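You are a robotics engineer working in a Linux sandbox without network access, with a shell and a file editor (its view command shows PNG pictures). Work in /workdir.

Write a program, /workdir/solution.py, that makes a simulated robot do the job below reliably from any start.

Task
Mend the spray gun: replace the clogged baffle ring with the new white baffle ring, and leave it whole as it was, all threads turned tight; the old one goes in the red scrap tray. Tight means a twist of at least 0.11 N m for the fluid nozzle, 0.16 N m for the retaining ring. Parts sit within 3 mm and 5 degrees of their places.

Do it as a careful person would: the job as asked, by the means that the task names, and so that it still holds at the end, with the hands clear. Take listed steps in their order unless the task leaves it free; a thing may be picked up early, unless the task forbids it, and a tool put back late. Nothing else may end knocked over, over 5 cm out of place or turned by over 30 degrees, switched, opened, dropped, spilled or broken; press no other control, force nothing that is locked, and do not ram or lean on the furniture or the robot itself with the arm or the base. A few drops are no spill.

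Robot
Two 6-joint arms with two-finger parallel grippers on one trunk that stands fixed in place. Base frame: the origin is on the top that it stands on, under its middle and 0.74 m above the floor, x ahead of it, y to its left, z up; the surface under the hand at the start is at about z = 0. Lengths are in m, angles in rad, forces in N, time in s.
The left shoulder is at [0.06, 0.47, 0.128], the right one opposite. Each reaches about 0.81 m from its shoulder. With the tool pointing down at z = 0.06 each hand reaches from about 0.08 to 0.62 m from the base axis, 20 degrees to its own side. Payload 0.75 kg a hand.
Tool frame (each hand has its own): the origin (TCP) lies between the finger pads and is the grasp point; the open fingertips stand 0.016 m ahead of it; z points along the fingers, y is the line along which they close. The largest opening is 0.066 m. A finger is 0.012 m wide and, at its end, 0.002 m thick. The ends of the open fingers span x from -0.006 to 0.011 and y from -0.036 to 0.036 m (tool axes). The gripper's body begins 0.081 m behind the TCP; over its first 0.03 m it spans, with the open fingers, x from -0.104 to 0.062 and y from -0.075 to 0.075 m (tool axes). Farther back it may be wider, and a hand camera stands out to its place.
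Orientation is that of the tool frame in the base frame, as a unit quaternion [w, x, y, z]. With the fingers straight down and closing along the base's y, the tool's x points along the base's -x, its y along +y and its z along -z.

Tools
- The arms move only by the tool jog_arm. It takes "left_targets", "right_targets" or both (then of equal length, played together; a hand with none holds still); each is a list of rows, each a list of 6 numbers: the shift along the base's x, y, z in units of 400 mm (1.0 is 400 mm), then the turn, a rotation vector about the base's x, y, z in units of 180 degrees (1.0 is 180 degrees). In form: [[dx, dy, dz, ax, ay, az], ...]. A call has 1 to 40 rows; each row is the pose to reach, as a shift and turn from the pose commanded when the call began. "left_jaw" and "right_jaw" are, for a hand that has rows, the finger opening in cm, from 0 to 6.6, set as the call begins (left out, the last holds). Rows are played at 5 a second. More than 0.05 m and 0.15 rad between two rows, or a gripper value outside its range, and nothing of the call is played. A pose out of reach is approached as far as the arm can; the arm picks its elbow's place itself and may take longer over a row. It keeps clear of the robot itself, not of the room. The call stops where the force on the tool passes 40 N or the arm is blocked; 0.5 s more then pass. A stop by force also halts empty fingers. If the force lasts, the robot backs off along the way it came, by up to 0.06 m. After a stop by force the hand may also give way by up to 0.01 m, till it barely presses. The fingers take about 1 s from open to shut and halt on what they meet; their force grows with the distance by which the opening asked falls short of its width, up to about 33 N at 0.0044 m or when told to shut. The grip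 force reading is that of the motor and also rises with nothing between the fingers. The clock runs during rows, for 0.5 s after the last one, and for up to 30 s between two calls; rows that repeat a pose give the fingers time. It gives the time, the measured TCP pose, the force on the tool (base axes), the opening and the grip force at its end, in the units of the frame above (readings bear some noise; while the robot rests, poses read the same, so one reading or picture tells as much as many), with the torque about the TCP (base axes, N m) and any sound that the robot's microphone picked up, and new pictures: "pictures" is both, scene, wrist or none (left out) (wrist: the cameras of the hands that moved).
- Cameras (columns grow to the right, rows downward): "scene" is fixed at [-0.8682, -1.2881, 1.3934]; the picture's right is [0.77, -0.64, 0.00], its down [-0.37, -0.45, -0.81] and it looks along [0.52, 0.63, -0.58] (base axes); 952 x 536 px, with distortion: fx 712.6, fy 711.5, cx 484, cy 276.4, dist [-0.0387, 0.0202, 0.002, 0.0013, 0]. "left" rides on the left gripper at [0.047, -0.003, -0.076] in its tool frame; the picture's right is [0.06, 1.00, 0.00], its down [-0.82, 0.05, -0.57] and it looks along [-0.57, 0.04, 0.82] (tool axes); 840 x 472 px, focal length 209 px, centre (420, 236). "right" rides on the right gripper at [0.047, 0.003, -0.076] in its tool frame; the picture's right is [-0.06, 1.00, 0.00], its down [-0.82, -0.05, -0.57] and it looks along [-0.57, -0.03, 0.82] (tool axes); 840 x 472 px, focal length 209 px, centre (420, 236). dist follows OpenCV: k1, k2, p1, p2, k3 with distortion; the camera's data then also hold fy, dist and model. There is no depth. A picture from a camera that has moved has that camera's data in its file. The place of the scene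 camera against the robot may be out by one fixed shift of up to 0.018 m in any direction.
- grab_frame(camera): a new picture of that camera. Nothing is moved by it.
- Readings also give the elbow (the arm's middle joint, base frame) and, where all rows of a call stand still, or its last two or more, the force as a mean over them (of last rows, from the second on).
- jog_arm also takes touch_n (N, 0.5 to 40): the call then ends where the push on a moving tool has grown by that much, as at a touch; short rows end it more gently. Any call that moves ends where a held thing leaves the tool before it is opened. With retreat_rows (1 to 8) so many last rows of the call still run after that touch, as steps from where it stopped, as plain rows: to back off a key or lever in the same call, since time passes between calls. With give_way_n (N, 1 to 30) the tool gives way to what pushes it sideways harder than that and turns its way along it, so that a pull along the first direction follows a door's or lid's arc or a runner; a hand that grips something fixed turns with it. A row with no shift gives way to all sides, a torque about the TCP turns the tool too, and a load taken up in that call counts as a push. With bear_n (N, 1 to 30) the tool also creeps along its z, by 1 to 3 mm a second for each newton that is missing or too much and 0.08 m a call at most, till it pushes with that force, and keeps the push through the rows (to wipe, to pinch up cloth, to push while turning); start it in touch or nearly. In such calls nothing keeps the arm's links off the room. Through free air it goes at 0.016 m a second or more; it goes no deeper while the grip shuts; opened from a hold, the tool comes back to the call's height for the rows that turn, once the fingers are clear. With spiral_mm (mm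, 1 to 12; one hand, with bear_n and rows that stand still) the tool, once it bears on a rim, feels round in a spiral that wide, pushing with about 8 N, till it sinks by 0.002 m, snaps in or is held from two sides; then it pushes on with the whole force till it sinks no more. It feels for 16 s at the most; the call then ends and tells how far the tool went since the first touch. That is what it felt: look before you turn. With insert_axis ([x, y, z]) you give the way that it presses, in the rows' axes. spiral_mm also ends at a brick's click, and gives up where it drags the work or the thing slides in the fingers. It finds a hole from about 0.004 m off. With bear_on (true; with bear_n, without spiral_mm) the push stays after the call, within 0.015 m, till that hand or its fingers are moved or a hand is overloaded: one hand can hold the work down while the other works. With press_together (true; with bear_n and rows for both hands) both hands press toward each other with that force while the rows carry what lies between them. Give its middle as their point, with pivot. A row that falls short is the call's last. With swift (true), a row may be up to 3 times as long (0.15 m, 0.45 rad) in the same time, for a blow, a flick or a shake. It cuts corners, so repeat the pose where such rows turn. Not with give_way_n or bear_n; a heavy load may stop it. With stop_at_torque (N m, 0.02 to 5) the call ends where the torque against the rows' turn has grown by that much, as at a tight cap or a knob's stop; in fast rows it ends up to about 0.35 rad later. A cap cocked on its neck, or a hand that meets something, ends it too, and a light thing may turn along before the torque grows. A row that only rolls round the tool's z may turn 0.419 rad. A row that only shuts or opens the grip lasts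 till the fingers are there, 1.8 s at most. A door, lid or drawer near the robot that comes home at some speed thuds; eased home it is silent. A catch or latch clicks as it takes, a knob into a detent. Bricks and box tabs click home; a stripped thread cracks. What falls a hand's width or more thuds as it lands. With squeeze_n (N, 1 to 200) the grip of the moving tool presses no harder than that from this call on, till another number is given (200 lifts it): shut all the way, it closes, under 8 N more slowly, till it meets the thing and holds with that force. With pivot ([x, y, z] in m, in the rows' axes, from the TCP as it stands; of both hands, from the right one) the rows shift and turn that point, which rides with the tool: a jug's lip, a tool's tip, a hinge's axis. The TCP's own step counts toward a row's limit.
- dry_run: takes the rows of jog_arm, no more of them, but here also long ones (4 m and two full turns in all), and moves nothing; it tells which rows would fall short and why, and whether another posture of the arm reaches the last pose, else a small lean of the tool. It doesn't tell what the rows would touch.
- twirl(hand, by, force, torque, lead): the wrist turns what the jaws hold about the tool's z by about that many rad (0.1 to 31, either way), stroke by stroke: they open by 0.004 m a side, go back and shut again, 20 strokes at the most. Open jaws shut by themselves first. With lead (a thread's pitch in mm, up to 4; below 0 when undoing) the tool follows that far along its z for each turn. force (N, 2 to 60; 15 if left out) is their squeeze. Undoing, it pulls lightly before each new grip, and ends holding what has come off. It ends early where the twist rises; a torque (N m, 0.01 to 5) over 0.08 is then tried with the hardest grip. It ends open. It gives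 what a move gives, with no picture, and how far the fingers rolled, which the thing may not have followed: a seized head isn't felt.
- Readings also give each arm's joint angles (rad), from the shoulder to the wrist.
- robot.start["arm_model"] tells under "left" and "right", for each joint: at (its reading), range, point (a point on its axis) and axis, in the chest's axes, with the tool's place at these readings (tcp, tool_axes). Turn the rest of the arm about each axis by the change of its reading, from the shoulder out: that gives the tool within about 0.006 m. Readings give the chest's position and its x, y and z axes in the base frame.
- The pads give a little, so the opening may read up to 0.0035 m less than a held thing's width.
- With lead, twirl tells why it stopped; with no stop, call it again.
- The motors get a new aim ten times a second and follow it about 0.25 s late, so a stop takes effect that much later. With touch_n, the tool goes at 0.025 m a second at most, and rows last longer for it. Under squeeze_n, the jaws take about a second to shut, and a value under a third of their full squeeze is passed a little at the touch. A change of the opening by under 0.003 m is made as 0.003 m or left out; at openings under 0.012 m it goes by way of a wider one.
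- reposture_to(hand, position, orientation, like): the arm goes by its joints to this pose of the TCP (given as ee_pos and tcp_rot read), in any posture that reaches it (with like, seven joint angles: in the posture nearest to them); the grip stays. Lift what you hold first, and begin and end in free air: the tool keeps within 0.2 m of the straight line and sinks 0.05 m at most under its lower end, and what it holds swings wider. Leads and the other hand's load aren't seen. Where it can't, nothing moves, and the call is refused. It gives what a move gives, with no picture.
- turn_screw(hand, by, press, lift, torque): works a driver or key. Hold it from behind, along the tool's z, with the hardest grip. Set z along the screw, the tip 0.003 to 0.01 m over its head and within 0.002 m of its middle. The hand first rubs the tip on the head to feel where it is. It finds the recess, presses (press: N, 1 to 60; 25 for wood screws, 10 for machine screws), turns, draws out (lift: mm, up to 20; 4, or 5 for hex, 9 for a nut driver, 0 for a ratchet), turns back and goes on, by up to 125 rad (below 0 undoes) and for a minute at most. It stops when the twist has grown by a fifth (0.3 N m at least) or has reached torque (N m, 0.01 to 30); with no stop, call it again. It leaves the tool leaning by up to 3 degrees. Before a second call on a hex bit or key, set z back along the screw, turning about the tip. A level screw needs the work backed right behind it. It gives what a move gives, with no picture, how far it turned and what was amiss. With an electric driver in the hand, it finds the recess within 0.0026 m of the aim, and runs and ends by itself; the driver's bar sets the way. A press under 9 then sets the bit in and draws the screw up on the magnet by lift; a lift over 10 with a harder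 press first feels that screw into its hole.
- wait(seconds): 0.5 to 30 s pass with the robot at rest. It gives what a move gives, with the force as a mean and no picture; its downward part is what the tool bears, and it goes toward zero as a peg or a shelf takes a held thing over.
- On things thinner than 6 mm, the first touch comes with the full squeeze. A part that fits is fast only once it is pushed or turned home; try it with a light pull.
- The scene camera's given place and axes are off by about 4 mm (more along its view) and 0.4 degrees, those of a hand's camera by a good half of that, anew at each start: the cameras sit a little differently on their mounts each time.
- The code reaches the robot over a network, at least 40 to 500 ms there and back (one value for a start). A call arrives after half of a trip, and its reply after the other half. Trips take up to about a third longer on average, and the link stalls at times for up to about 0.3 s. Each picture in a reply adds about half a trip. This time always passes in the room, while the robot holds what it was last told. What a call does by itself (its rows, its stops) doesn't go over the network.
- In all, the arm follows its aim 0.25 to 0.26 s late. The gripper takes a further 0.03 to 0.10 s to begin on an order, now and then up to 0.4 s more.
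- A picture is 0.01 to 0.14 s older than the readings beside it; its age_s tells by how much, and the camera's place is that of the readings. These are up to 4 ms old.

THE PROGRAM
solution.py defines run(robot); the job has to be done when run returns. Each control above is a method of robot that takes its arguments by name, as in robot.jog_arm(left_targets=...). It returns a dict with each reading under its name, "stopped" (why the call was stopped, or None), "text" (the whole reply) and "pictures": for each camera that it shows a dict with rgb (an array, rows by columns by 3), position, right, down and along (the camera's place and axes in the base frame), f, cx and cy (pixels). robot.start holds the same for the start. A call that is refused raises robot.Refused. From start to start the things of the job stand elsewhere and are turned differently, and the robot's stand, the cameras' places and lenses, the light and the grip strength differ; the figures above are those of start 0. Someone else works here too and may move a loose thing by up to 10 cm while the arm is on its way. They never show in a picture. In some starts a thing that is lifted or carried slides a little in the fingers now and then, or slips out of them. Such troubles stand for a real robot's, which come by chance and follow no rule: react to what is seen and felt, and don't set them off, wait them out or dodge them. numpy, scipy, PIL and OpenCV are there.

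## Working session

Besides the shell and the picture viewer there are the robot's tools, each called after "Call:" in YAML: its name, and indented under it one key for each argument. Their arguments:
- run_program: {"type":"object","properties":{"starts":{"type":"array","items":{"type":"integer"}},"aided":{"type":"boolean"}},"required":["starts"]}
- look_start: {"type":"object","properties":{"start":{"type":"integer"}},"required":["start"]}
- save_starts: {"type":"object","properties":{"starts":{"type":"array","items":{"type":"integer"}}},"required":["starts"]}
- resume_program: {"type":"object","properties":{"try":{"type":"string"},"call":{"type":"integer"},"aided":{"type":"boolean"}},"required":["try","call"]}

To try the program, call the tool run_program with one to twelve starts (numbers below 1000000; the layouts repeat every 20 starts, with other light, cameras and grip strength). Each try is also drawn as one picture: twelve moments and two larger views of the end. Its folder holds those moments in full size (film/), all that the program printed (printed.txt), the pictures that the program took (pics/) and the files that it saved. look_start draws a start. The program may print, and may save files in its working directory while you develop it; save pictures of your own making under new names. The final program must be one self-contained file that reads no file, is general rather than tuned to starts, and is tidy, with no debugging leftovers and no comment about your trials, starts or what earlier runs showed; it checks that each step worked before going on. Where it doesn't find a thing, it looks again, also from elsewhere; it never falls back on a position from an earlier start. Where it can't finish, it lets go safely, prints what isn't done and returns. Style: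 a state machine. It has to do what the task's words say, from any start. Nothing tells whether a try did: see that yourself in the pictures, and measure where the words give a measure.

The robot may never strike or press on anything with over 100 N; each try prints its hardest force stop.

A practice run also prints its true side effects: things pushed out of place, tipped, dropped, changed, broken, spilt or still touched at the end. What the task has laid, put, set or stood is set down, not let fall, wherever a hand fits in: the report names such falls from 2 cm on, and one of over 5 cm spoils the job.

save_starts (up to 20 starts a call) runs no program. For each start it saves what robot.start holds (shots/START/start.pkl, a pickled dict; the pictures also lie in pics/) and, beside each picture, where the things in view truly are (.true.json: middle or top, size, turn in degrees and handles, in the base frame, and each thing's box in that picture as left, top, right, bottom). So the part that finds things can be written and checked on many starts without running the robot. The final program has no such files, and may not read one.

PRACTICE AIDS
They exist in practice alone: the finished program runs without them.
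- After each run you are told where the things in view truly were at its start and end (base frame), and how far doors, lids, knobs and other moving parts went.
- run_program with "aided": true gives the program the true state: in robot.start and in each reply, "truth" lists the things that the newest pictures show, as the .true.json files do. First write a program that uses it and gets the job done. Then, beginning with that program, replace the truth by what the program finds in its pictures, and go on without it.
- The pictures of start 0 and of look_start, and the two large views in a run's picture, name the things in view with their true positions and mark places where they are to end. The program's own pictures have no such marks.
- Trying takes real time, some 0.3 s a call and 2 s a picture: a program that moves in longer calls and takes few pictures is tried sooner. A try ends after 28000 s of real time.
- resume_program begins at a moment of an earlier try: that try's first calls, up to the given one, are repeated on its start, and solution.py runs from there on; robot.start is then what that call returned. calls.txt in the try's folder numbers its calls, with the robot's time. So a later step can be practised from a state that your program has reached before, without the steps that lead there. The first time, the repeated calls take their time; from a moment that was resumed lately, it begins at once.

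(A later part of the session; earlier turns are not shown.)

```bash
cd /workdir; cat src/30_models.py src/40_arm.py
```

```text
# ------------------------------------------------------------------ things
# The gun's frame stands on the bench under the spray axis, with x away from the grip.
# A part's frame is at the middle of its underside.

class Station:
    """A thing on the bench that a hand takes its bearings from. It is looked for around patches
    of a colour that lie at `mark` in its frame, and looks the same after a turn by `period`."""

    def __init__(self, name, solids, colour, mark, period, floor):
        self.name, self.solids, self.colour, self.period = name, solids, colour, period
        self.mark, self.floor = np.array(mark) * MM, floor * MM


class Part:
    """A part of the gun's head. `postures` gives its solids for each tilt (in degrees) at which it can lie.
    In millimetres: its width between the pads; how far the fingertips stay above its underside; the heights
    of that underside on the gun where it is home, where it rests before it is screwed on, and where it clears
    all; and its place along the board. `contrast` is how well it stands out on the bench."""

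    def __init__(self, name, postures, width, tip, home, rest, clear, spot=0, tight=0.0, period=0, contrast=1.0):
        self.name, self.tight, self.period, self.contrast = name, tight, period * DEG, contrast
        self.postures = {tilt * DEG: solids for tilt, solids in postures.items()}
        self.solids, self.shape, *_ = postures.values()
        self.width, self.tip, self.home, self.rest, self.clear, self.spot = (
            np.array([width, tip, home, rest, clear, spot]) * MM)
        self.guided = self.rest + 0.2 * (self.clear - self.rest)       # below this it can only slide home
        self.radius = self.solids[0].radius
        self.hull = np.vstack([solid.hull for solid in self.solids])
        self.height = self.hull[:, 2].max()
        self.middle = UP * min(self.height / 2, self.tip + 5 * MM)

    def posture(self, pose):
        return min(self.postures, key=lambda tilt: abs(tilt - pose.tilt))

    def on_side(self, pose):
        return 0 < self.posture(pose) < np.pi

    def body(self, pose):
        return Body(self.postures[self.posture(pose)], pose)

    def turns(self):
        """The orientations in which it is looked for on the bench."""
        return [rot(UP * yaw) @ rot([0, tilt, 0]) for tilt in self.postures
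                for yaw in (np.arange(0, 360, 30) * DEG if 0 < tilt < np.pi else [0.0])]

    def resting(self, R, point):
        """Its pose, turned by R, with its middle over a point and its lowest edge at that point's height."""
        return Pose(R, point - np.r_[(R @ self.middle)[:2], (self.hull @ R[2]).min()])

    def settled(self, pose, z):
        """How it comes to lie on a level at z when it is let go at a pose."""
        R = rot(unit(np.cross(UP, pose.R[:, 2])) * (self.posture(pose) - pose.tilt)) @ pose.R
        return self.resting(R, np.r_[pose(self.middle)[:2], z])

    def grasp(self, pose, heading, lean):
        """The tool's pose for taking it. On its side, it is taken across its axis."""
        point, deeper = pose(self.middle), 0.0
        if not self.posture(pose):
            point = pose.t + UP * (self.tip + 5 * MM * (np.cos(lean) + abs(np.sin(lean))))
        elif self.on_side(pose):
            heading += wrap(np.arctan2(pose.R[1, 2], pose.R[0, 2]) - heading, np.pi)
            deeper = np.clip(self.radius - 10 * MM, 0, 6 * MM)
        return Pose(downward(heading, lean), point) @ Pose(t=UP * deeper - PAD)


PAD = np.array([3, 0, 11]) * MM                                 # the middle of the pads, in the tool frame
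GUN = Station('spray gun', [
    Box((-128.3, 40.1), (-50, 50), (0, 9.5), 'vice', 3),
    Box((-114.2, -51.1), (15.4, 38.4), (8, 82.7), 'vice', 3.1), Box((-114.2, -51.1), (-15.4, -38.4), (8, 82.7), 'vice', 3.1),
    Box((-114, -49), (-15, 15), (60, 85)), Box((-150, 0), (-11, 11), (60, 90)), Box((-90, 0), (-8, 8), (100, 112)),
    Box((0, 40), (-10, 10), (40, 125)), Box((-112, -52), (-66, -58), (45, 55)), Drum(14, (12, 130))],
    'vice', (-55, 0, 30), 2 * np.pi, 9.5)
BOARD = Station('parts board', [Box((-110, 110), (-60, 60), (0, 8), 'wood', spacing=8)], 'wood', (0, 0, 8), np.pi, 8)
TRAY = Station('scrap tray', [Basin((-65, 65), (-50, 50), (0, 28), 'red', 3)], 'red', (0, 0, 20), np.pi, 4)
BENCH = Station('bench', [], None, (0, 0, 0), 0, 0)
POST = [Drum(18.2, (132, 144.6)), Drum(4.5, (145, 162)), Drum(4.04, (160, 165.1), 'metal', count=16)]
NECK = [Drum(18.2, (132, 144.6), 'metal')] + POST[1:]          # its rim is dependable only where it is bare
PIN = np.array([-75, 20, 14.5]) * MM                            # where the spare baffle sits on the board
PIN_RADIUS = 7.5 * MM

RING = Part('retaining ring',
            {0: [Drum(23.4, (0, 24), 'ring'), Drum(14.17, (23, 24), 'ring', 'bore')],
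             90: [Turned('ring', [(23.4, 0), (23.4, 24)])],
             180: [Drum(23.4, (24, 0), 'ring'), Drum(19, (1, 0), 'metal', 'bore')]},
            45.2, 5, 136.3, 141.3, 194, 82, tight=0.16)
CAP = Part('air cap',
           {0: [Drum(16.2, (0, 2.5), 'brass', 'bottom'), Drum(13.65, (2, 27.1), 'brass', 'far'),
                Drum(3.3, (26, 27.1), 'metal', 'bore', 16), Wedge((7.3, 13.1), (10.5, 12.9), (-3.8, 3.8), (27.1, 37.8)),
                Wedge((-7.3, -13.1), (-10.5, -12.9), (-3.8, 3.8), (27.1, 37.8))],
            96: [Turned('brass', [(16.2, 0), (16.2, 2.5)], [(13.65, 2), (13.65, 27.1)])]},
           27, 11, 152.8, 152.8, 184, 33, period=180)
NOZZLE = Part('fluid nozzle',
              {0: [Drum(9.8, (0, 13.2), 'metal', 'far near bottom', 32), Drum(6, (13, 18)),
                   Drum(1.97, (20, 27.8), 'metal', count=16)],
               90: [Turned('metal', [(7, 0), (7, 13.2), (1.8, 22.5)], [(1.8, 22), (1.8, 27.8)])]},     # its flanks mirror the bench
              18.5, 3, 152.8, 157.3, 168, -20, tight=0.11, contrast=0.62)
OLD_BAFFLE, NEW_BAFFLE = (
    Part(name, {0: [Drum(16.5, (0, 8.4), 'metal', 'far'), Drum(5.04, (7, 8.4), 'metal', 'bore', 20), Holes(11.5, 1.7, 8.4)],
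                90: [Turned('metal', [(16.5, 0), (16.5, 8.4)])],
                180: [Drum(16.5, (8.4, 0), 'metal', 'far'), Drum(5.04, (1, 0), 'metal', 'bore', 20)]},
         32, 2.3, 145, 145, 168, period=45)
    for name in ('clogged baffle ring', 'white baffle ring'))

MOUNTS = {'right': Pose(rot([-0.4683, -0.4975, 1.5752]), [0.047, 0.003, -0.076]),
          'left': Pose(rot([-0.4903, -0.4607, 1.4596]), [0.047, -0.003, -0.076])}


# --------------------------------------------------------------------- arm

class Trouble(Exception):
    """A step did not work."""


class Arm:
    """One arm, moved in joint space so that each joint's friction and sag can be allowed for."""

    JOINTS = [0, 1, 3, 4, 5, 6]
    STICTION = np.array([3.5, 12, 8, 3.5, 4.5, 4]) * 1e-3      # how far the aim leads a moving joint
    SCATTER = np.array([2, 4, 4, 2, 2.5, 2]) * 1e-3            # how well a joint that moves can be placed
    TOLERANCE = np.array([0.6 * DEG, 0.6 * DEG, 1.0 * DEG, 0.4 * MM, 0.4 * MM, 1.5 * MM])
    WRIST_STIFFNESS = 9.5                                       # N m per rad
    SUBSETS = [np.array(s) for s in itertools.product([False, True], repeat=6)]

    def __init__(self, robot, side):
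        self.robot, self.side = robot, side
        model, chest = robot.start['arm_model'][side], np.array(robot.start['chest position'])
        self.rest, self.limits, points, axes = (np.array(model[key], float)[self.JOINTS]
                                                for key in ('at', 'range', 'point', 'axis'))
        self.signs = np.array([np.sign(axes[0, 2]), 1, 1, np.sign(axes[0, 2]), 1, np.sign(axes[0, 2])])    # the left arm is a mirror image
        self.rest, self.points, self.axes = self.rest * self.signs, points + chest, unit(axes) * self.signs[:, None]
        self.shoulder = self.points[1]
        self.rest_pose = Pose(Rotation.from_matrix(np.array(model['tool_axes']).T).as_matrix(), model['tcp'] + chest)
        self.error = np.zeros(6)                                # from the pose that is read to the true one
        self.sag = np.array([0, -16, -9, 0, 0, 0]) * 1e-3
        self.adrift = True                                      # whether the commanded pose is in doubt
        self.take(robot.start)
        self.command, self.aim = Pose(downward(0), self.read.t), self.joints + self.sag

    def take(self, reply):
        self.posture = list(reply[self.side + '_joint angles'])
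        self.joints = np.array(self.posture)[self.JOINTS] * self.signs
        self.gap = reply[self.side + '_finger_gap']
        self.torque = np.array(reply[self.side + '_wrist_torque'])
        self.read = self.forward(self.joints)[0]

    @property
    def pose(self):
        return self.read.nudged(self.error)

    def forward(self, joints):
        pose, axes, points = Pose(), [], []
        for angle, point, axis in zip(joints - self.rest, self.points, self.axes):
            axes.append(pose.R @ axis)
            points.append(pose(point))
            turn = rot(axis * angle)
            pose = pose @ Pose(turn, point - turn @ point)
        pose = pose @ self.rest_pose
        return pose, np.c_[axes, np.cross(axes, pose.t - np.array(points))].T

    def solve(self, pose, joints):
        """The joint readings at a true pose, next to the given ones; None where it is out of reach."""
        goal = Pose(rot(-self.error[:3]) @ pose.R, pose.t - self.error[3:])
        for _ in range(25):
            there, jacobian = self.forward(joints)
            miss = goal.twist_from(there)
            if np.linalg.norm(miss) < 1e-5:
                joints = wrap(joints)
                inside = (joints > self.limits[:, 0] + 0.05) & (joints < self.limits[:, 1] - 0.05)
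                return joints if inside.all() and 0.4 < joints[2] < 2.76 else None
            step = np.linalg.solve(jacobian.T @ jacobian + 1e-6 * np.eye(6), jacobian.T @ miss)
            joints = joints + step / max(1, abs(step).max() / 0.3)
        return None

    def reach(self, pose):
        """The joint readings at a true pose, in the elbow-up posture."""
        x, y, _ = pose.t - self.shoulder
        azimuth = np.arctan2(y, x)
        return self.solve(pose, np.array([azimuth, 0.2, 1.2, 0, 1.7, wrap(azimuth - pose.yaw)]))

    def anchor(self, pose):
        """Go to a pose in free air by an absolute order, so that the commanded pose is known."""
        x, y, z, w = Rotation.from_matrix(pose.R).as_quat()
        self.take(self.robot.reposture_to(hand=self.side, position=pose.t.tolist(), orientation=[w, x, y, z], like=self.posture))
        aim = self.solve(pose.nudged(self.error), self.joints)
        self.command, self.aim, self.adrift = pose, self.joints if aim is None else aim, False

    def play(self, aims, jaw=None, **options):
        """Send joint aims as rows, with more between them where a step is too long."""
        if jaw is not None:
            options[self.side + '_jaw'] = round(float(jaw) * 100, 2)
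        steps = [(self.aim, self.command)]
        for aim in aims:
            last, twist = steps[-1][0], self.forward(aim)[0].twist_from(steps[-1][1])
            count = int(max(np.linalg.norm(twist[:3]) / 0.142, np.linalg.norm(twist[3:]) / 0.04)) + 1
            steps += [(between, self.forward(between)[0]) for between in np.linspace(last, aim, count + 1)[1:]]
        for first in range(1, len(steps), 40):
            twists = [pose.twist_from(self.command) for _, pose in steps[first:first + 40]]
            rows = [np.r_[twist[3:] / 0.4, twist[:3] / np.pi].tolist() for twist in twists]
            reply = self.robot.jog_arm(**{self.side + '_targets': rows}, **options)
            self.take(reply)
            self.aim, self.command = steps[first:first + 40][-1]
            if reply['stopped']:
                self.aim, self.command, self.adrift = self.joints, self.read, True
                raise Trouble(f'the {self.side} arm was stopped: {reply["stopped"]}')
            if np.linalg.norm(self.command.t - self.read.t) > 0.04:
                self.aim, self.command, self.adrift = self.joints, self.read, True
                self.anchor(self.read)
                raise Trouble(f'the {self.side} arm has fallen short')

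    def follow(self, path, learn=0.25):
        """Run through joint positions, each joint's aim leading by its friction; end relaxed."""
        path = np.array(path)
        lead = np.clip(np.diff(path, axis=0, prepend=[self.joints]) / 1e-4, -1, 1) * self.STICTION
        aims = list(path + self.sag + lead)
        self.play(aims + [aims[-1]] * 2 + [path[-1] + self.sag])
        self.sag += learn * np.clip(path[-1] - self.joints, -0.015, 0.015)

    def glide(self, target, pace=25 * MM):
        """Take the tool along a straight line, while the wrist's joints turn evenly to where they end."""
        end, path = self.reach(target), []
        if end is None:
            raise Trouble(f'the {self.side} arm cannot reach {target.t.round(3)}')
        way = self.forward(end)[0].t - self.read.t
        count = int(max(np.linalg.norm(way) / pace, abs(end - self.joints).max() / 0.09)) + 1
        for share in np.arange(1, count + 1) / count:
            joints = self.joints + share * (end - self.joints)
            for _ in range(5):
                there, jacobian = self.forward(joints)
                joints[:3] += np.linalg.lstsq(jacobian[3:, :3], self.read.t + share * way - there.t, rcond=0.02)[0]
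            path.append(joints)
        self.follow(path)

    def miss(self, target):
        """How many tolerances the tool is from a pose."""
        return np.linalg.norm(target.twist_from(self.pose) / self.TOLERANCE)

    def trim(self, target, learn=0.25):
        """Make a small move with just those joints that promise the closest result."""
        jacobian = self.forward(self.joints)[1] / self.TOLERANCE[:, None]
        wanted = target.twist_from(self.pose) / self.TOLERANCE
        options = []
        for subset in self.SUBSETS:
            step = np.zeros(6)
            step[subset] = np.linalg.lstsq(jacobian[:, subset], wanted, rcond=None)[0]
            cost = ((wanted - jacobian @ step) ** 2).sum() + ((jacobian * self.SCATTER * subset) ** 2).sum()
            options.append((cost, step))
        step = min(options, key=lambda option: option[0])[1]
        count = 2 + int(np.linalg.norm(wanted[3:] * self.TOLERANCE[3:]) / (3 * MM))
        if step.any():
            self.follow([self.joints + step * (k + 1) / count for k in range(count)], learn)
        return step.any()

    def settle(self, target, within=1.2, tries=6):
        """Trim until the tool is within so many tolerances of a pose."""
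        if np.linalg.norm(target.t - self.pose.t) > 12 * MM or self.miss(target) > 40:
            self.glide(target)
        for _ in range(tries):
            if self.miss(target) < within or not self.trim(target):
                break

    def stir(self, target, radius):
        """Spiral out from a pose, and back to it the other way round."""
        shares = np.linspace(0.15, 1, 13)
        offsets = radius * np.sqrt(shares) * np.exp(3.5j * np.pi * shares)
        path = [self.solve(target.shifted([offset.real, offset.imag, 0]), self.joints)
                for offset in [*offsets, *offsets[-2::-1], 0]]
        if all(joints is not None for joints in path):
            self.follow(path, learn=0)

    def roll(self, angle, press=0.0):
        """Turn the wrist alone (positive is clockwise from above), aiming `press` lower."""
        down = np.linalg.solve(self.forward(self.joints)[1], [0, 0, 0, 0, 0, -press])
        count = int(abs(angle) / 0.14) + 1
        aims = [self.aim + down + np.eye(6)[5] * angle * (k + 1) / count for k in range(count)]
        self.play(aims)

    def effort(self):
        """The wrist's clockwise twist, friction included: by its motor, and by how far it trails its aim."""
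        return (self.torque[2] + self.WRIST_STIFFNESS * (self.aim[5] - self.joints[5] - 0.004)) / 2

    def jaws(self, gap, squeeze=None):
        """Open to a gap, or shut with a force, holding still."""
        options = {'squeeze_n': squeeze} if squeeze else {}
        self.play([self.aim] * 6, jaw=gap, **options)
```

```bash
cd /workdir; cat src/45_eye.py src/50_shop.py
```

```text
class Hand(Arm):
    """An arm with its camera. The arm's readings are off by an amount that depends on its posture,
    so the hand keeps its corrections station by station."""

    GIVE = [0, 1.5 * DEG, 2 * DEG, 1.5 * MM, 0.4 * MM, 1.2 * MM]       # how a part may settle between the pads

    def __init__(self, robot, side):
        super().__init__(robot, side)
        self.mount, self.mounts = MOUNTS[side], []
        self.station, self.corrections = None, {}
        self.bearing = self.error                               # the error at the last thorough look
        self.part = self.held = None                            # what it holds, and its body in the tool frame
        self.slid = False

    @property
    def camera(self):
        return self.pose @ self.mount

    def switch(self, station):
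        self.corrections[self.station] = self.error, self.sag.copy()
        self.station = station
        self.error, self.sag = self.corrections.get(station, (self.error, self.sag))

    def view(self):
        """A new picture, with the fingers and what they hold measured and covered."""
        view = View(self.robot.grab_frame(camera=self.side)['pictures'][self.side])
        view.cover_fingers(self.mount, self.gap)
        if self.held:
            self.measure_held(view)
            view.cover(self.mount, self.held)
        return view

    def calibrate(self):
        """Find how the camera sits on its mount from the outline of the open fingers. Light and background
        can mislead, so this tells of success only once two pictures agree."""
        view = self.view()
        view.covered[:] = 0
        fingers = Body([Finger(1, self.gap), Finger(-1, self.gap)], Pose())
        mount = view.fit(MOUNTS[self.side], Pose(), slack(0.15, 0.15, 2, 3), [fingers], COARSE)
        if fingers.seen(0.6, 20):
            self.mounts.append((fingers.support / fingers.edges, mount))
            share, self.mount = max(self.mounts, key=lambda entry: entry[0])
            return share > 0.85 and sum(np.linalg.norm(other.t - self.mount.t) < MM for _, other in self.mounts) > 1
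        return False

    def hold(self, part, pose):
        """Note that the fingers have shut on a part that lay at a pose: they have drawn it square to the pads."""
        inside = self.pose.inv() @ pose
        inside = inside.nudged(np.r_[np.cross(inside.R[:, 2], unit(inside.R[:, 2] * [1, 0, 1])), 0, -inside.t[1], 0])
        self.part, self.held, self.slid = part, Body(part.body(pose).solids, inside, self.GIVE), False
        self.held.prior = inside

    def measure_held(self, view):
        """Follow the held part as it settles between the pads; where it fits badly, see if it has slid."""
        def sought(solids, pose, reach, prior=None):
            twist, score = view.search(self.mount, [Body(solids, pose)], np.array([0, 0, 0, reach[0], 0, reach[1]]) * MM,
                                       slack(1, 1, 0.7, 1))
            body = Body(solids, pose.nudged(twist), self.GIVE)
            body.prior = prior or body.pose
            return score, body

        def fitted(body):
            view.fit(Pose(), self.mount, slack(), [body], FINE)
            return body

        pose, shape, middle = self.held.pose, self.part.shape, Pose(t=self.held.pose(self.part.middle))
        body = fitted(sought(self.held.solids, pose, (2, 1), self.held.prior)[1])
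        if not body.seen(0.7, 15):
            stayed = fitted(sought(shape, body.pose, (2, 2))[1])
            swung = [middle @ Pose(rot([0, angle * DEG, 0])) @ middle.inv() @ pose for angle in range(-42, 43, 6)]
            moved = fitted(max((sought(shape, other, (12, 12)) for other in swung), key=lambda guess: guess[0])[1])
            if moved.seen(0.65, 20) and moved.support / moved.edges > stayed.support / (stayed.edges + 1) + 0.33:
                body, self.slid = moved, True
        if body.seen(0.4, 12):
            self.held = body

    def locate(self, view, station, known=None):
        """Look for a station all over a picture. Gives its pose or None, and corrects the tool's tilt and height."""
        self.error = self.error * [1, 1, 0, 0, 0, 1]
        guesses, fits = [], []
        for patch in view.blobs(self.camera, station.colour, station.mark[2], 150)[:4]:
            centre = np.median(patch, axis=0)
            if 0.03 < centre[0] < 0.47 and abs(centre[1]) < 0.55 and (not known or np.linalg.norm(centre - known.t) < 0.22):
                for yaw in np.arange(0, station.period, 10 * DEG):
                    body = Body(station.solids, Pose.upright(*centre - rot(UP * yaw) @ station.mark, yaw))
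                    twist, score = view.search(self.camera, [body], slack(xy=48), slack(xy=6), span=4.5)
                    guesses.append((score, body.pose.nudged(twist)))
        guesses = [pose for _, pose in sorted(guesses, key=lambda guess: -guess[0])[:6]]
        play = slack(2, 0, 0, 6)
        for pose in guesses + ([known] if known else []):
            body = Body(station.solids, pose, slack(0, 10, 40))
            body.pose = pose.nudged(view.search(self.camera, [body], slack(0, 6, 16), slack(0, 2, 2), span=2)[0])
            tool = view.fit(self.pose, self.mount, play, [body], MEDIUM if pose is known else COARSE[2:])
            surprise = ((tool.twist_from(self.pose) / (play + 1e-3)) ** 2).sum()
            if body.seen(0.38, 25):
                fits.append((body.support - 0.4 * body.edges - 2 * surprise + 5 * (pose is known), body.pose, tool))
        if not fits:
            return None
        _, pose, tool = max(fits, key=lambda fit: fit[0])
        self.error = self.bearing = tool.twist_from(self.read)
        return pose


# ---------------------------------------------------------------- workshop

PLAY = {FINE[0]: slack(0.15, 0.3, 1, 1), MEDIUM[0]: slack(1, 1, 3, 3), COARSE[0]: slack(3, 2, 12, 6)}


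class Workshop:
    """The two hands, what is known of the things on the bench, and how to look at them."""

    CRUISE = 0.235
    LEAFLET_TOP, LEAFLET_SLOPE = 0.265, 0.36
    FIXTURES = [(np.array(top), radius) for *top, radius in           # the robot's mast and the feet of its arms
                [(0, 0, 0.08, 0.05), (-0.02, 0, 0.7, 0.025), (0, 0.47, 0.17, 0.09), (0, -0.47, 0.17, 0.09)]]
    LOOKOUTS = [(0.18, 0.12, 0), (0.18, 0.3, 0), (0.32, 0.2, 0), (0.2, 0.0, 60), (0.25, 0.25, 90), (0.1, 0.25, 0)]

    def __init__(self, robot):
        self.robot = robot
        self.right, self.left = self.hands = Hand(robot, 'right'), Hand(robot, 'left')
        self.bodies = {BENCH: Body([], Pose())}     # station or part: its body
        self.places = {}                            # part: its station, the hand that holds it, or None if lost
        self.leaflet = np.zeros((0, 2))             # points of the bench that the upright leaflet shuts off

    def parts_at(self, place):
        return [part for part in self.places if self.places[part] is place]

    def note(self, part, place, pose):
        self.places[part], self.bodies[part] = place, part.body(pose)

    def middle(self, part):
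        return self.bodies[part].pose(part.middle)

    def neighbours(self, part):
        """The other parts that lie about, or did when they were last seen."""
        return [other for other in self.places if other is not part and self.bodies[other].pose.t[2] < 0.05]

    def on_gun(self, z, yaw=0.0):
        return self.bodies[GUN].pose @ Pose.upright(0, 0, z, yaw)

    def support(self, point):
        """Where a part at a point of the bench would belong, and at what height it would lie."""
        for station in (BOARD, TRAY, GUN):
            plate, local = station.solids[0], self.bodies[station].pose.inv()(point)
            if station is BOARD and np.linalg.norm((local - PIN)[:2]) < 6 * MM:
                return BOARD, PIN[2]
            if (plate.low < local)[:2].all() and (local < plate.high)[:2].all():
                return BENCH if station is GUN else station, station.floor
        return BENCH, 0.0

    def clearance(self, part, point):
        """The room between a part at a point of the bench and the other things there."""
        others = [(self.middle(other), other.radius) for other in self.neighbours(part)] + self.FIXTURES
        if part is not NEW_BAFFLE:
            others.append((self.bodies[BOARD].pose(PIN), PIN_RADIUS))
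        if self.support(point)[0] is BENCH and len(self.leaflet):
            others.append((self.leaflet[np.linalg.norm(self.leaflet - point[:2], axis=1).argmin()], 20 * MM))
        return min(np.linalg.norm(middle[:2] - point[:2]) - radius for middle, radius in others) - part.radius

    # -- looking

    def sight(self, hand, station):
        """Take a picture and place the station by it, with all that is on it. Over the bare bench,
        the nearest station, if in sight, serves to level the hand."""
        if station is BENCH:
            self.sight(hand, min((BOARD, TRAY, GUN), key=lambda near: np.linalg.norm(self.bodies[near].pose.t - hand.pose.t)))
            return True
        known = self.bodies[station].pose if station in self.bodies else None
        pose = hand.locate(hand.view(), station, known)
        if pose and known:
            pose = Pose.upright(*pose.t, known.yaw + wrap(pose.yaw - known.yaw, station.period))
            for part in self.parts_at(station):
                self.bodies[part].pose = pose @ known.inv() @ self.bodies[part].pose
        if pose:
            self.bodies[station] = Body(station.solids, pose)
        return pose is not None

    def find_leaflet(self, hand):
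        """Level the hand by any station in sight, and note what is seen of the leaflet."""
        view = hand.view()
        any(hand.locate(view, station) for station in (GUN, BOARD, TRAY))
        for patch in view.blobs(hand.camera, 'paper', 0, 3000):
            points = np.unique(patch[:, :2].round(2), axis=0)
            self.leaflet = np.vstack([self.leaflet, points[(abs(points - [0.44, 0]) < [0.17, 0.42]).all(axis=1)]])

    def lookouts(self, hand):
        """Take the hand to one place after another from which it sees its side of the bench."""
        mirror = 1 if hand is self.left else -1
        self.retire(self.left if hand is self.right else self.right)
        for x, y, heading in self.LOOKOUTS:
            pose = Pose(downward(-mirror * heading * DEG), [x, mirror * y, 0.27])
            if hand.reach(pose) is not None:
                hand.glide(pose)
                yield

    def find(self, hand, station):
        """Look for a station from where the hand is, then from elsewhere."""
        if not any(self.sight(hand, station) for _ in itertools.chain([None], self.lookouts(hand))):
            raise Trouble(f'the {station.name} is not to be seen')

    def look(self, hand, focus=None, reaches=MEDIUM):
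        """Correct the hand's pose against its station; measure the part in focus and tell if it is seen."""
        view, station = hand.view(), hand.station
        base, target = self.bodies[station], [self.bodies[focus]] if focus else []
        parts = self.parts_at(station)
        others = [self.bodies[part] for part in parts if part is not focus]
        if station is GUN:
            others.insert(0, Body(POST if parts else NECK, base.pose))
        else:
            others = [body.shadow() for body in others]
        fixed, veil = [base] + others, [body.shadow() for body in target]

        def fitted(bodies, schedule, start):
            prior = hand.read.nudged(hand.bearing) if reaches is FINE else hand.pose
            return view.fit(prior, hand.mount, PLAY[reaches[0]], bodies, schedule, start)

        if reaches is FINE:
            tool = fitted(fixed + veil, FINE, hand.pose)
        else:
            options = []
            for start in (hand.pose, fitted([base] + [body.shadow() for body in others] + veil, reaches, hand.pose)):
                if station is GUN:
                    start = self.centre_head(view, start, hand.mount, others + target, reaches is COARSE)
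                tool = fitted(fixed + (target if station is GUN else veil), MEDIUM[2:], start)
                options.append((sum(body.support for body in fixed + target) - 2 * len(options), base.seen(0.3, 10), tool))
            _, steady, tool = max(options, key=lambda option: option[0])
            if not steady and station is not BENCH:
                raise Trouble(f'the {station.name} is not where it was')
        seen = False
        if focus:
            body, before = target[0], target[0].pose
            self.aim_at(view, tool @ hand.mount, focus, fixed, reaches is FINE)
            closer = fitted(fixed + target, FINE, tool)
            seen = body.seen(0.4 if station is GUN else 0.4 * focus.contrast, 12)
            body.slack, body.prior = slack(), None
            tool, body.pose = (closer, body.pose) if seen else (tool, before)
        hand.error = tool.twist_from(hand.read)
        if reaches is not FINE:
            hand.bearing = hand.error
        return seen

    @staticmethod
    def centre_head(view, tool, mount, head, wide):
        """The vice alone leaves the tilt in doubt: swing the tool about its foot till the head fits too."""
        for reach, step, span in [(slack(7, z=6), slack(0.4, z=3), 2)] * wide + [(slack(1.2), slack(0.2), 1)]:
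            twist, score = view.search(tool @ mount, head, reach, step, span=span)
            if score > 0.2:
                tool = head[0].pose @ head[0].pose.nudged(twist).inv() @ tool
        return tool

    def aim_at(self, view, camera, part, others, fine):
        """Give a part its slack, and bring its outline close to where the picture shows it."""
        body = self.bodies[part]
        turn = bool(part.period or part.on_side(body.pose)) * (6 if fine else 21)
        if self.places[part] is GUN:
            body.pose = body.prior = Pose.upright(*self.on_gun(body.pose.t[2]).t, body.pose.yaw)
            body.slack = slack(0.5, turn, 0.2, 0.7 if fine else 2)
            reach = slack(0, turn, 0.5, 1.5 if fine else 6)
        else:
            body.slack = slack(0, turn, 3, 0.3)
            reach = slack(0, turn, 2 if fine else 10, 0)
        twist, _ = view.search(camera, [body], reach, slack(1, 3, 0.5, 0.5), others)
        body.pose = body.pose.nudged(twist)

    def watch(self, hand, part, reaches=MEDIUM):
        """Look, and insist on seeing the part."""
        if not self.look(hand, part, reaches) and not self.look(hand, part, COARSE):
            if self.places[part] is not GUN:
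                self.places[part] = None
            raise Trouble(f'the {part.name} is not where it was')

    def spot(self, hand, part, near=False):
        """Search the bench under the camera for a part, or just near to where it was, and note how it lies."""
        view, camera, guesses, fits = hand.view(), hand.camera, {tilt: [] for tilt in part.postures}, []
        scenery = [self.bodies[GUN].shadow()]
        self.cover_known(view, camera, part)
        centre = self.middle(part) if near else (camera.t + hand.pose.t) / 2
        for tile in grid(slack(xy=30 if near else 150), slack(xy=30)):
            point = centre + tile[3:]
            point[2] = self.support(point)[1]
            for R in part.turns():
                body = part.body(part.resting(R, point))
                twist, score = view.search(camera, [body], slack(xy=16), slack(xy=2), scenery, span=1.5)
                guesses[part.posture(body.pose)].append((score, R, point + twist[3:]))
        for candidates in guesses.values():
            taken = []
            for _, R, point in sorted(candidates, key=lambda guess: -guess[0]):
                if len(taken) == 6:
                    break
                if (point[0] < 0.5 and self.clearance(part, point) > -8 * MM
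                        and sum(np.linalg.norm(point - other) < 6 * MM for other in taken) < 2):
                    taken.append(point)
                    body = part.body(part.resting(R, np.r_[point[:2], self.support(point)[1]]))
                    turn = 20 if part.on_side(body.pose) else part.period / 2 / DEG
                    twist, _ = view.search(camera, [body], slack(0, turn, 4), slack(1, 5, 0.8), scenery)
                    body.pose, body.slack = body.pose.nudged(twist), slack(0, turn / 4, 3, 3)
                    view.fit(hand.pose, hand.mount, slack(), [body] + scenery, FINE)
                    if body.seen(0.5 * part.contrast, 24):
                        fits.append((body.support - 0.4 * part.contrast * body.edges, body.pose))
        if fits:
            pose = max(fits, key=lambda fit: fit[0])[1]
            place, z = self.support(pose(part.middle))
            ray, level = pose(part.middle) - camera.t, part.resting(pose.R, UP * z)(part.middle)[2]
            self.note(part, place, pose.shifted(ray * ((level - camera.t[2]) / ray[2] - 1)))
        return bool(fits)

    def cover_known(self, view, camera, part):
        """Mask the edges that belong to other things than the part."""
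        for station in (BOARD, TRAY, GUN):
            view.paint(camera.inv()(self.bodies[station].pose(station.solids[0].hull)), None)
        for other in self.neighbours(part):
            view.paint(camera.inv()(self.bodies[other].pose(other.hull)), edge=5)
        if part is not NEW_BAFFLE:
            pin = [circle(8) * PIN_RADIUS + PIN + UP * z for z in (-6 * MM, 6 * MM)]
            view.paint(camera.inv()(self.bodies[BOARD].pose(np.vstack(pin))), edge=5)

    def review(self, hand):
        """See that the parts at the hand's station are still in their places; look round for those that are not."""
        for part in self.parts_at(hand.station):
            if not self.look(hand, part, COARSE) and self.bodies[part].edges > 25 and not self.spot(hand, part):
                self.places[part] = None

    def seek(self, hand, part):
        """Search for a lost part: where it was last, then ever farther from there."""
        last = self.bodies[part].pose
        if np.linalg.norm(last.t - self.on_gun(part.clear).t) < 0.08:
            self.visit_gun(hand, part)
            for z in np.arange(part.rest, part.clear, 10 * MM):
                self.note(part, GUN, Pose.upright(*self.on_gun(z).t, last.yaw))
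                if self.look(hand, part, COARSE) and self.bodies[part].seen(0.55, 20):
                    return
            self.note(part, None, last)
        self.rise(hand)
        hand.jaws(0.066)
        points = [last.t + step[3:] for step in grid(slack(xy=400), slack(xy=100))]
        points = [point for point in points if 0.06 < point[0] < 0.42 and abs(point[1]) < 0.55]
        for point in sorted(points, key=lambda point: np.linalg.norm(point - last.t)):
            if self.hover(hand, point, 0.0) and self.spot(hand, part):
                found = self.middle(part)
                if self.hover(hand, found, hand.pose.yaw + 90 * DEG) and self.spot(hand, part, near=True):
                    return
                self.note(part, None, last)
        raise Trouble(f'the {part.name} is nowhere to be seen')

    # -- getting about

    def rise(self, hand):
        """Go straight up, out of harm's way, as far as the arm reaches."""
        for z in np.arange(self.CRUISE, hand.pose.t[2] + 0.015, -0.01):
            target = Pose(hand.pose.R, [*hand.pose.t[:2], z])
            joints = hand.reach(target)
            if joints is not None and joints[2] > 0.55:
                return hand.glide(target)

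    def retire(self, hand):
        """Take a hand to its own side of the bench."""
        home = hand.shoulder * [0, 0.9, 0] + [0.25, 0, 0.29]
        if np.linalg.norm(hand.pose.t - home) > 0.04:
            self.rise(hand)
            hand.switch(None)
            hand.glide(Pose(downward(0), home))

    def visit(self, hand, station, vantage):
        """Go to the pose `vantage()` over a station, and take bearings there."""
        if hand.station is not station:
            if station is GUN:
                self.retire(self.left if hand is self.right else self.right)
            self.rise(hand)
            hand.switch(station)
        elif np.linalg.norm((vantage().t - hand.pose.t)[:2]) > 0.01:
            self.rise(hand)
        for _ in range(3):
            hand.glide(vantage())
            self.find(hand, station)
            if np.linalg.norm(vantage().t - hand.pose.t) < 0.035:
                return
        raise Trouble(f'the {hand.side} hand does not get over the {station.name}')

    def hover(self, hand, point, heading):
        """Bring the hand over a point of the bench, low and near to a heading if there is room; tell if it could."""
        for z, turn in itertools.product((0.1, 0.16, self.CRUISE), (0, 45, -45, 90, -90, 135, -135, 180)):
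            low, high = (Pose(downward(heading + turn * DEG), [*point[:2], level]) for level in (z, self.CRUISE))
            if self.ease(hand, low) + self.ease(hand, high) < 3 and not self.crowding(low, RING):
                self.rise(hand)
                hand.switch(BENCH)
                hand.glide(high)
                hand.glide(low)
                return self.sight(hand, BENCH)
        return False

    def ease(self, hand, pose):
        """What speaks against a tool pose: an elbow or a wrist near its stops. Infinite out of reach."""
        joints = hand.reach(pose)
        if joints is None:
            return np.inf
        return 10 * (max(0, abs(joints[2] - 1.7) - 0.9) + max(0, abs(joints[5]) - 2.6) + max(0, joints[4] - 2.05))

    def strain_at_gun(self, hand, pose):
        """`ease`, and how badly the camera sees the vice: it is best seen to one side of the hand,
        and leaves the picture as the camera's side of the hand goes down."""
        aslant = abs(wrap(pose.yaw - self.bodies[GUN].pose.yaw - np.pi))
        return self.ease(hand, pose) + abs(aslant - 90 * DEG) / (45 * DEG) + 10 * max(0, -pose.R[2, 0] - 0.25)

    def stance(self, hand, part):
        """The heading and the least lean with which a hand works on a part at the gun."""
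        best = (np.inf,)
        for lean in np.array([0, -8, 8, -16, 16, -24, 24, -32, -40]) * DEG:
            for heading in HEADINGS if best[0] > abs(lean) / (8 * DEG) else []:
                pose = Pose(downward(heading, lean), self.on_gun(part.clear + 0.04).t)
                best = min(best, (self.strain_at_gun(hand, pose) + abs(lean) / (8 * DEG), heading, lean))
        if best[0] == np.inf:
            raise Trouble(f'the gun is out of reach for the {hand.side} arm')
        return best[1:]

    def visit_gun(self, hand, part):
        stance = self.stance(hand, part)
        self.visit(hand, GUN, lambda: Pose(downward(*stance), self.on_gun(part.clear + 0.04).t))
        return stance

    def crowding(self, pose, part):
        """How far the gripper at a pose cuts into a margin around the gun, the other parts, the leaflet
        and the robot's own posts."""
        half = part.width / 2 / MM + 7
        probes = [[3, half, 14, 4], [2, half + 6, -4, 10], [0, half + 14, -22, 16], [0, 65, -95, 15], [50, 0, -85, 20],
                  [-92, 0, -97, 16], [-55, 0, -97, 16], [0, 0, -150, 40], [0, 0, -200, 45]]
        probes = np.array(probes + [[x, -y, z, r] for x, y, z, r in probes[:4]]) * MM
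        points = pose(probes[:, :3])
        gun = self.bodies[GUN].pose
        posts = [(gun([x * MM, 0, top * MM]), radius * MM)
                 for x, top, radius in [(0, 191, 25), (22, 125, 22), (-40, 112, 20), (-82, 112, 50), (-130, 95, 22)]]
        posts += [(np.r_[self.middle(other)[:2], self.bodies[other].pose(other.hull)[:, 2].max()], other.radius)
                  for other in self.neighbours(part)]
        posts.append((self.bodies[BOARD].pose(PIN + UP * 7 * MM), PIN_RADIUS * (part is not NEW_BAFFLE)))
        posts += self.FIXTURES
        gaps = [np.maximum(np.linalg.norm((points - top)[:, :2], axis=1) - radius, points[:, 2] - top[2]) for top, radius in posts]
        if len(self.leaflet):
            feet = points[:, None, :2] - points[:, None, 2:] * [self.LEAFLET_SLOPE, 0]
            gaps.append(np.maximum(np.linalg.norm(feet - self.leaflet, axis=2).min(axis=1), points[:, 2] - self.LEAFLET_TOP))
        return max(0, 12 * MM - (gaps - probes[:, 3]).min()) / (3 * MM)
```

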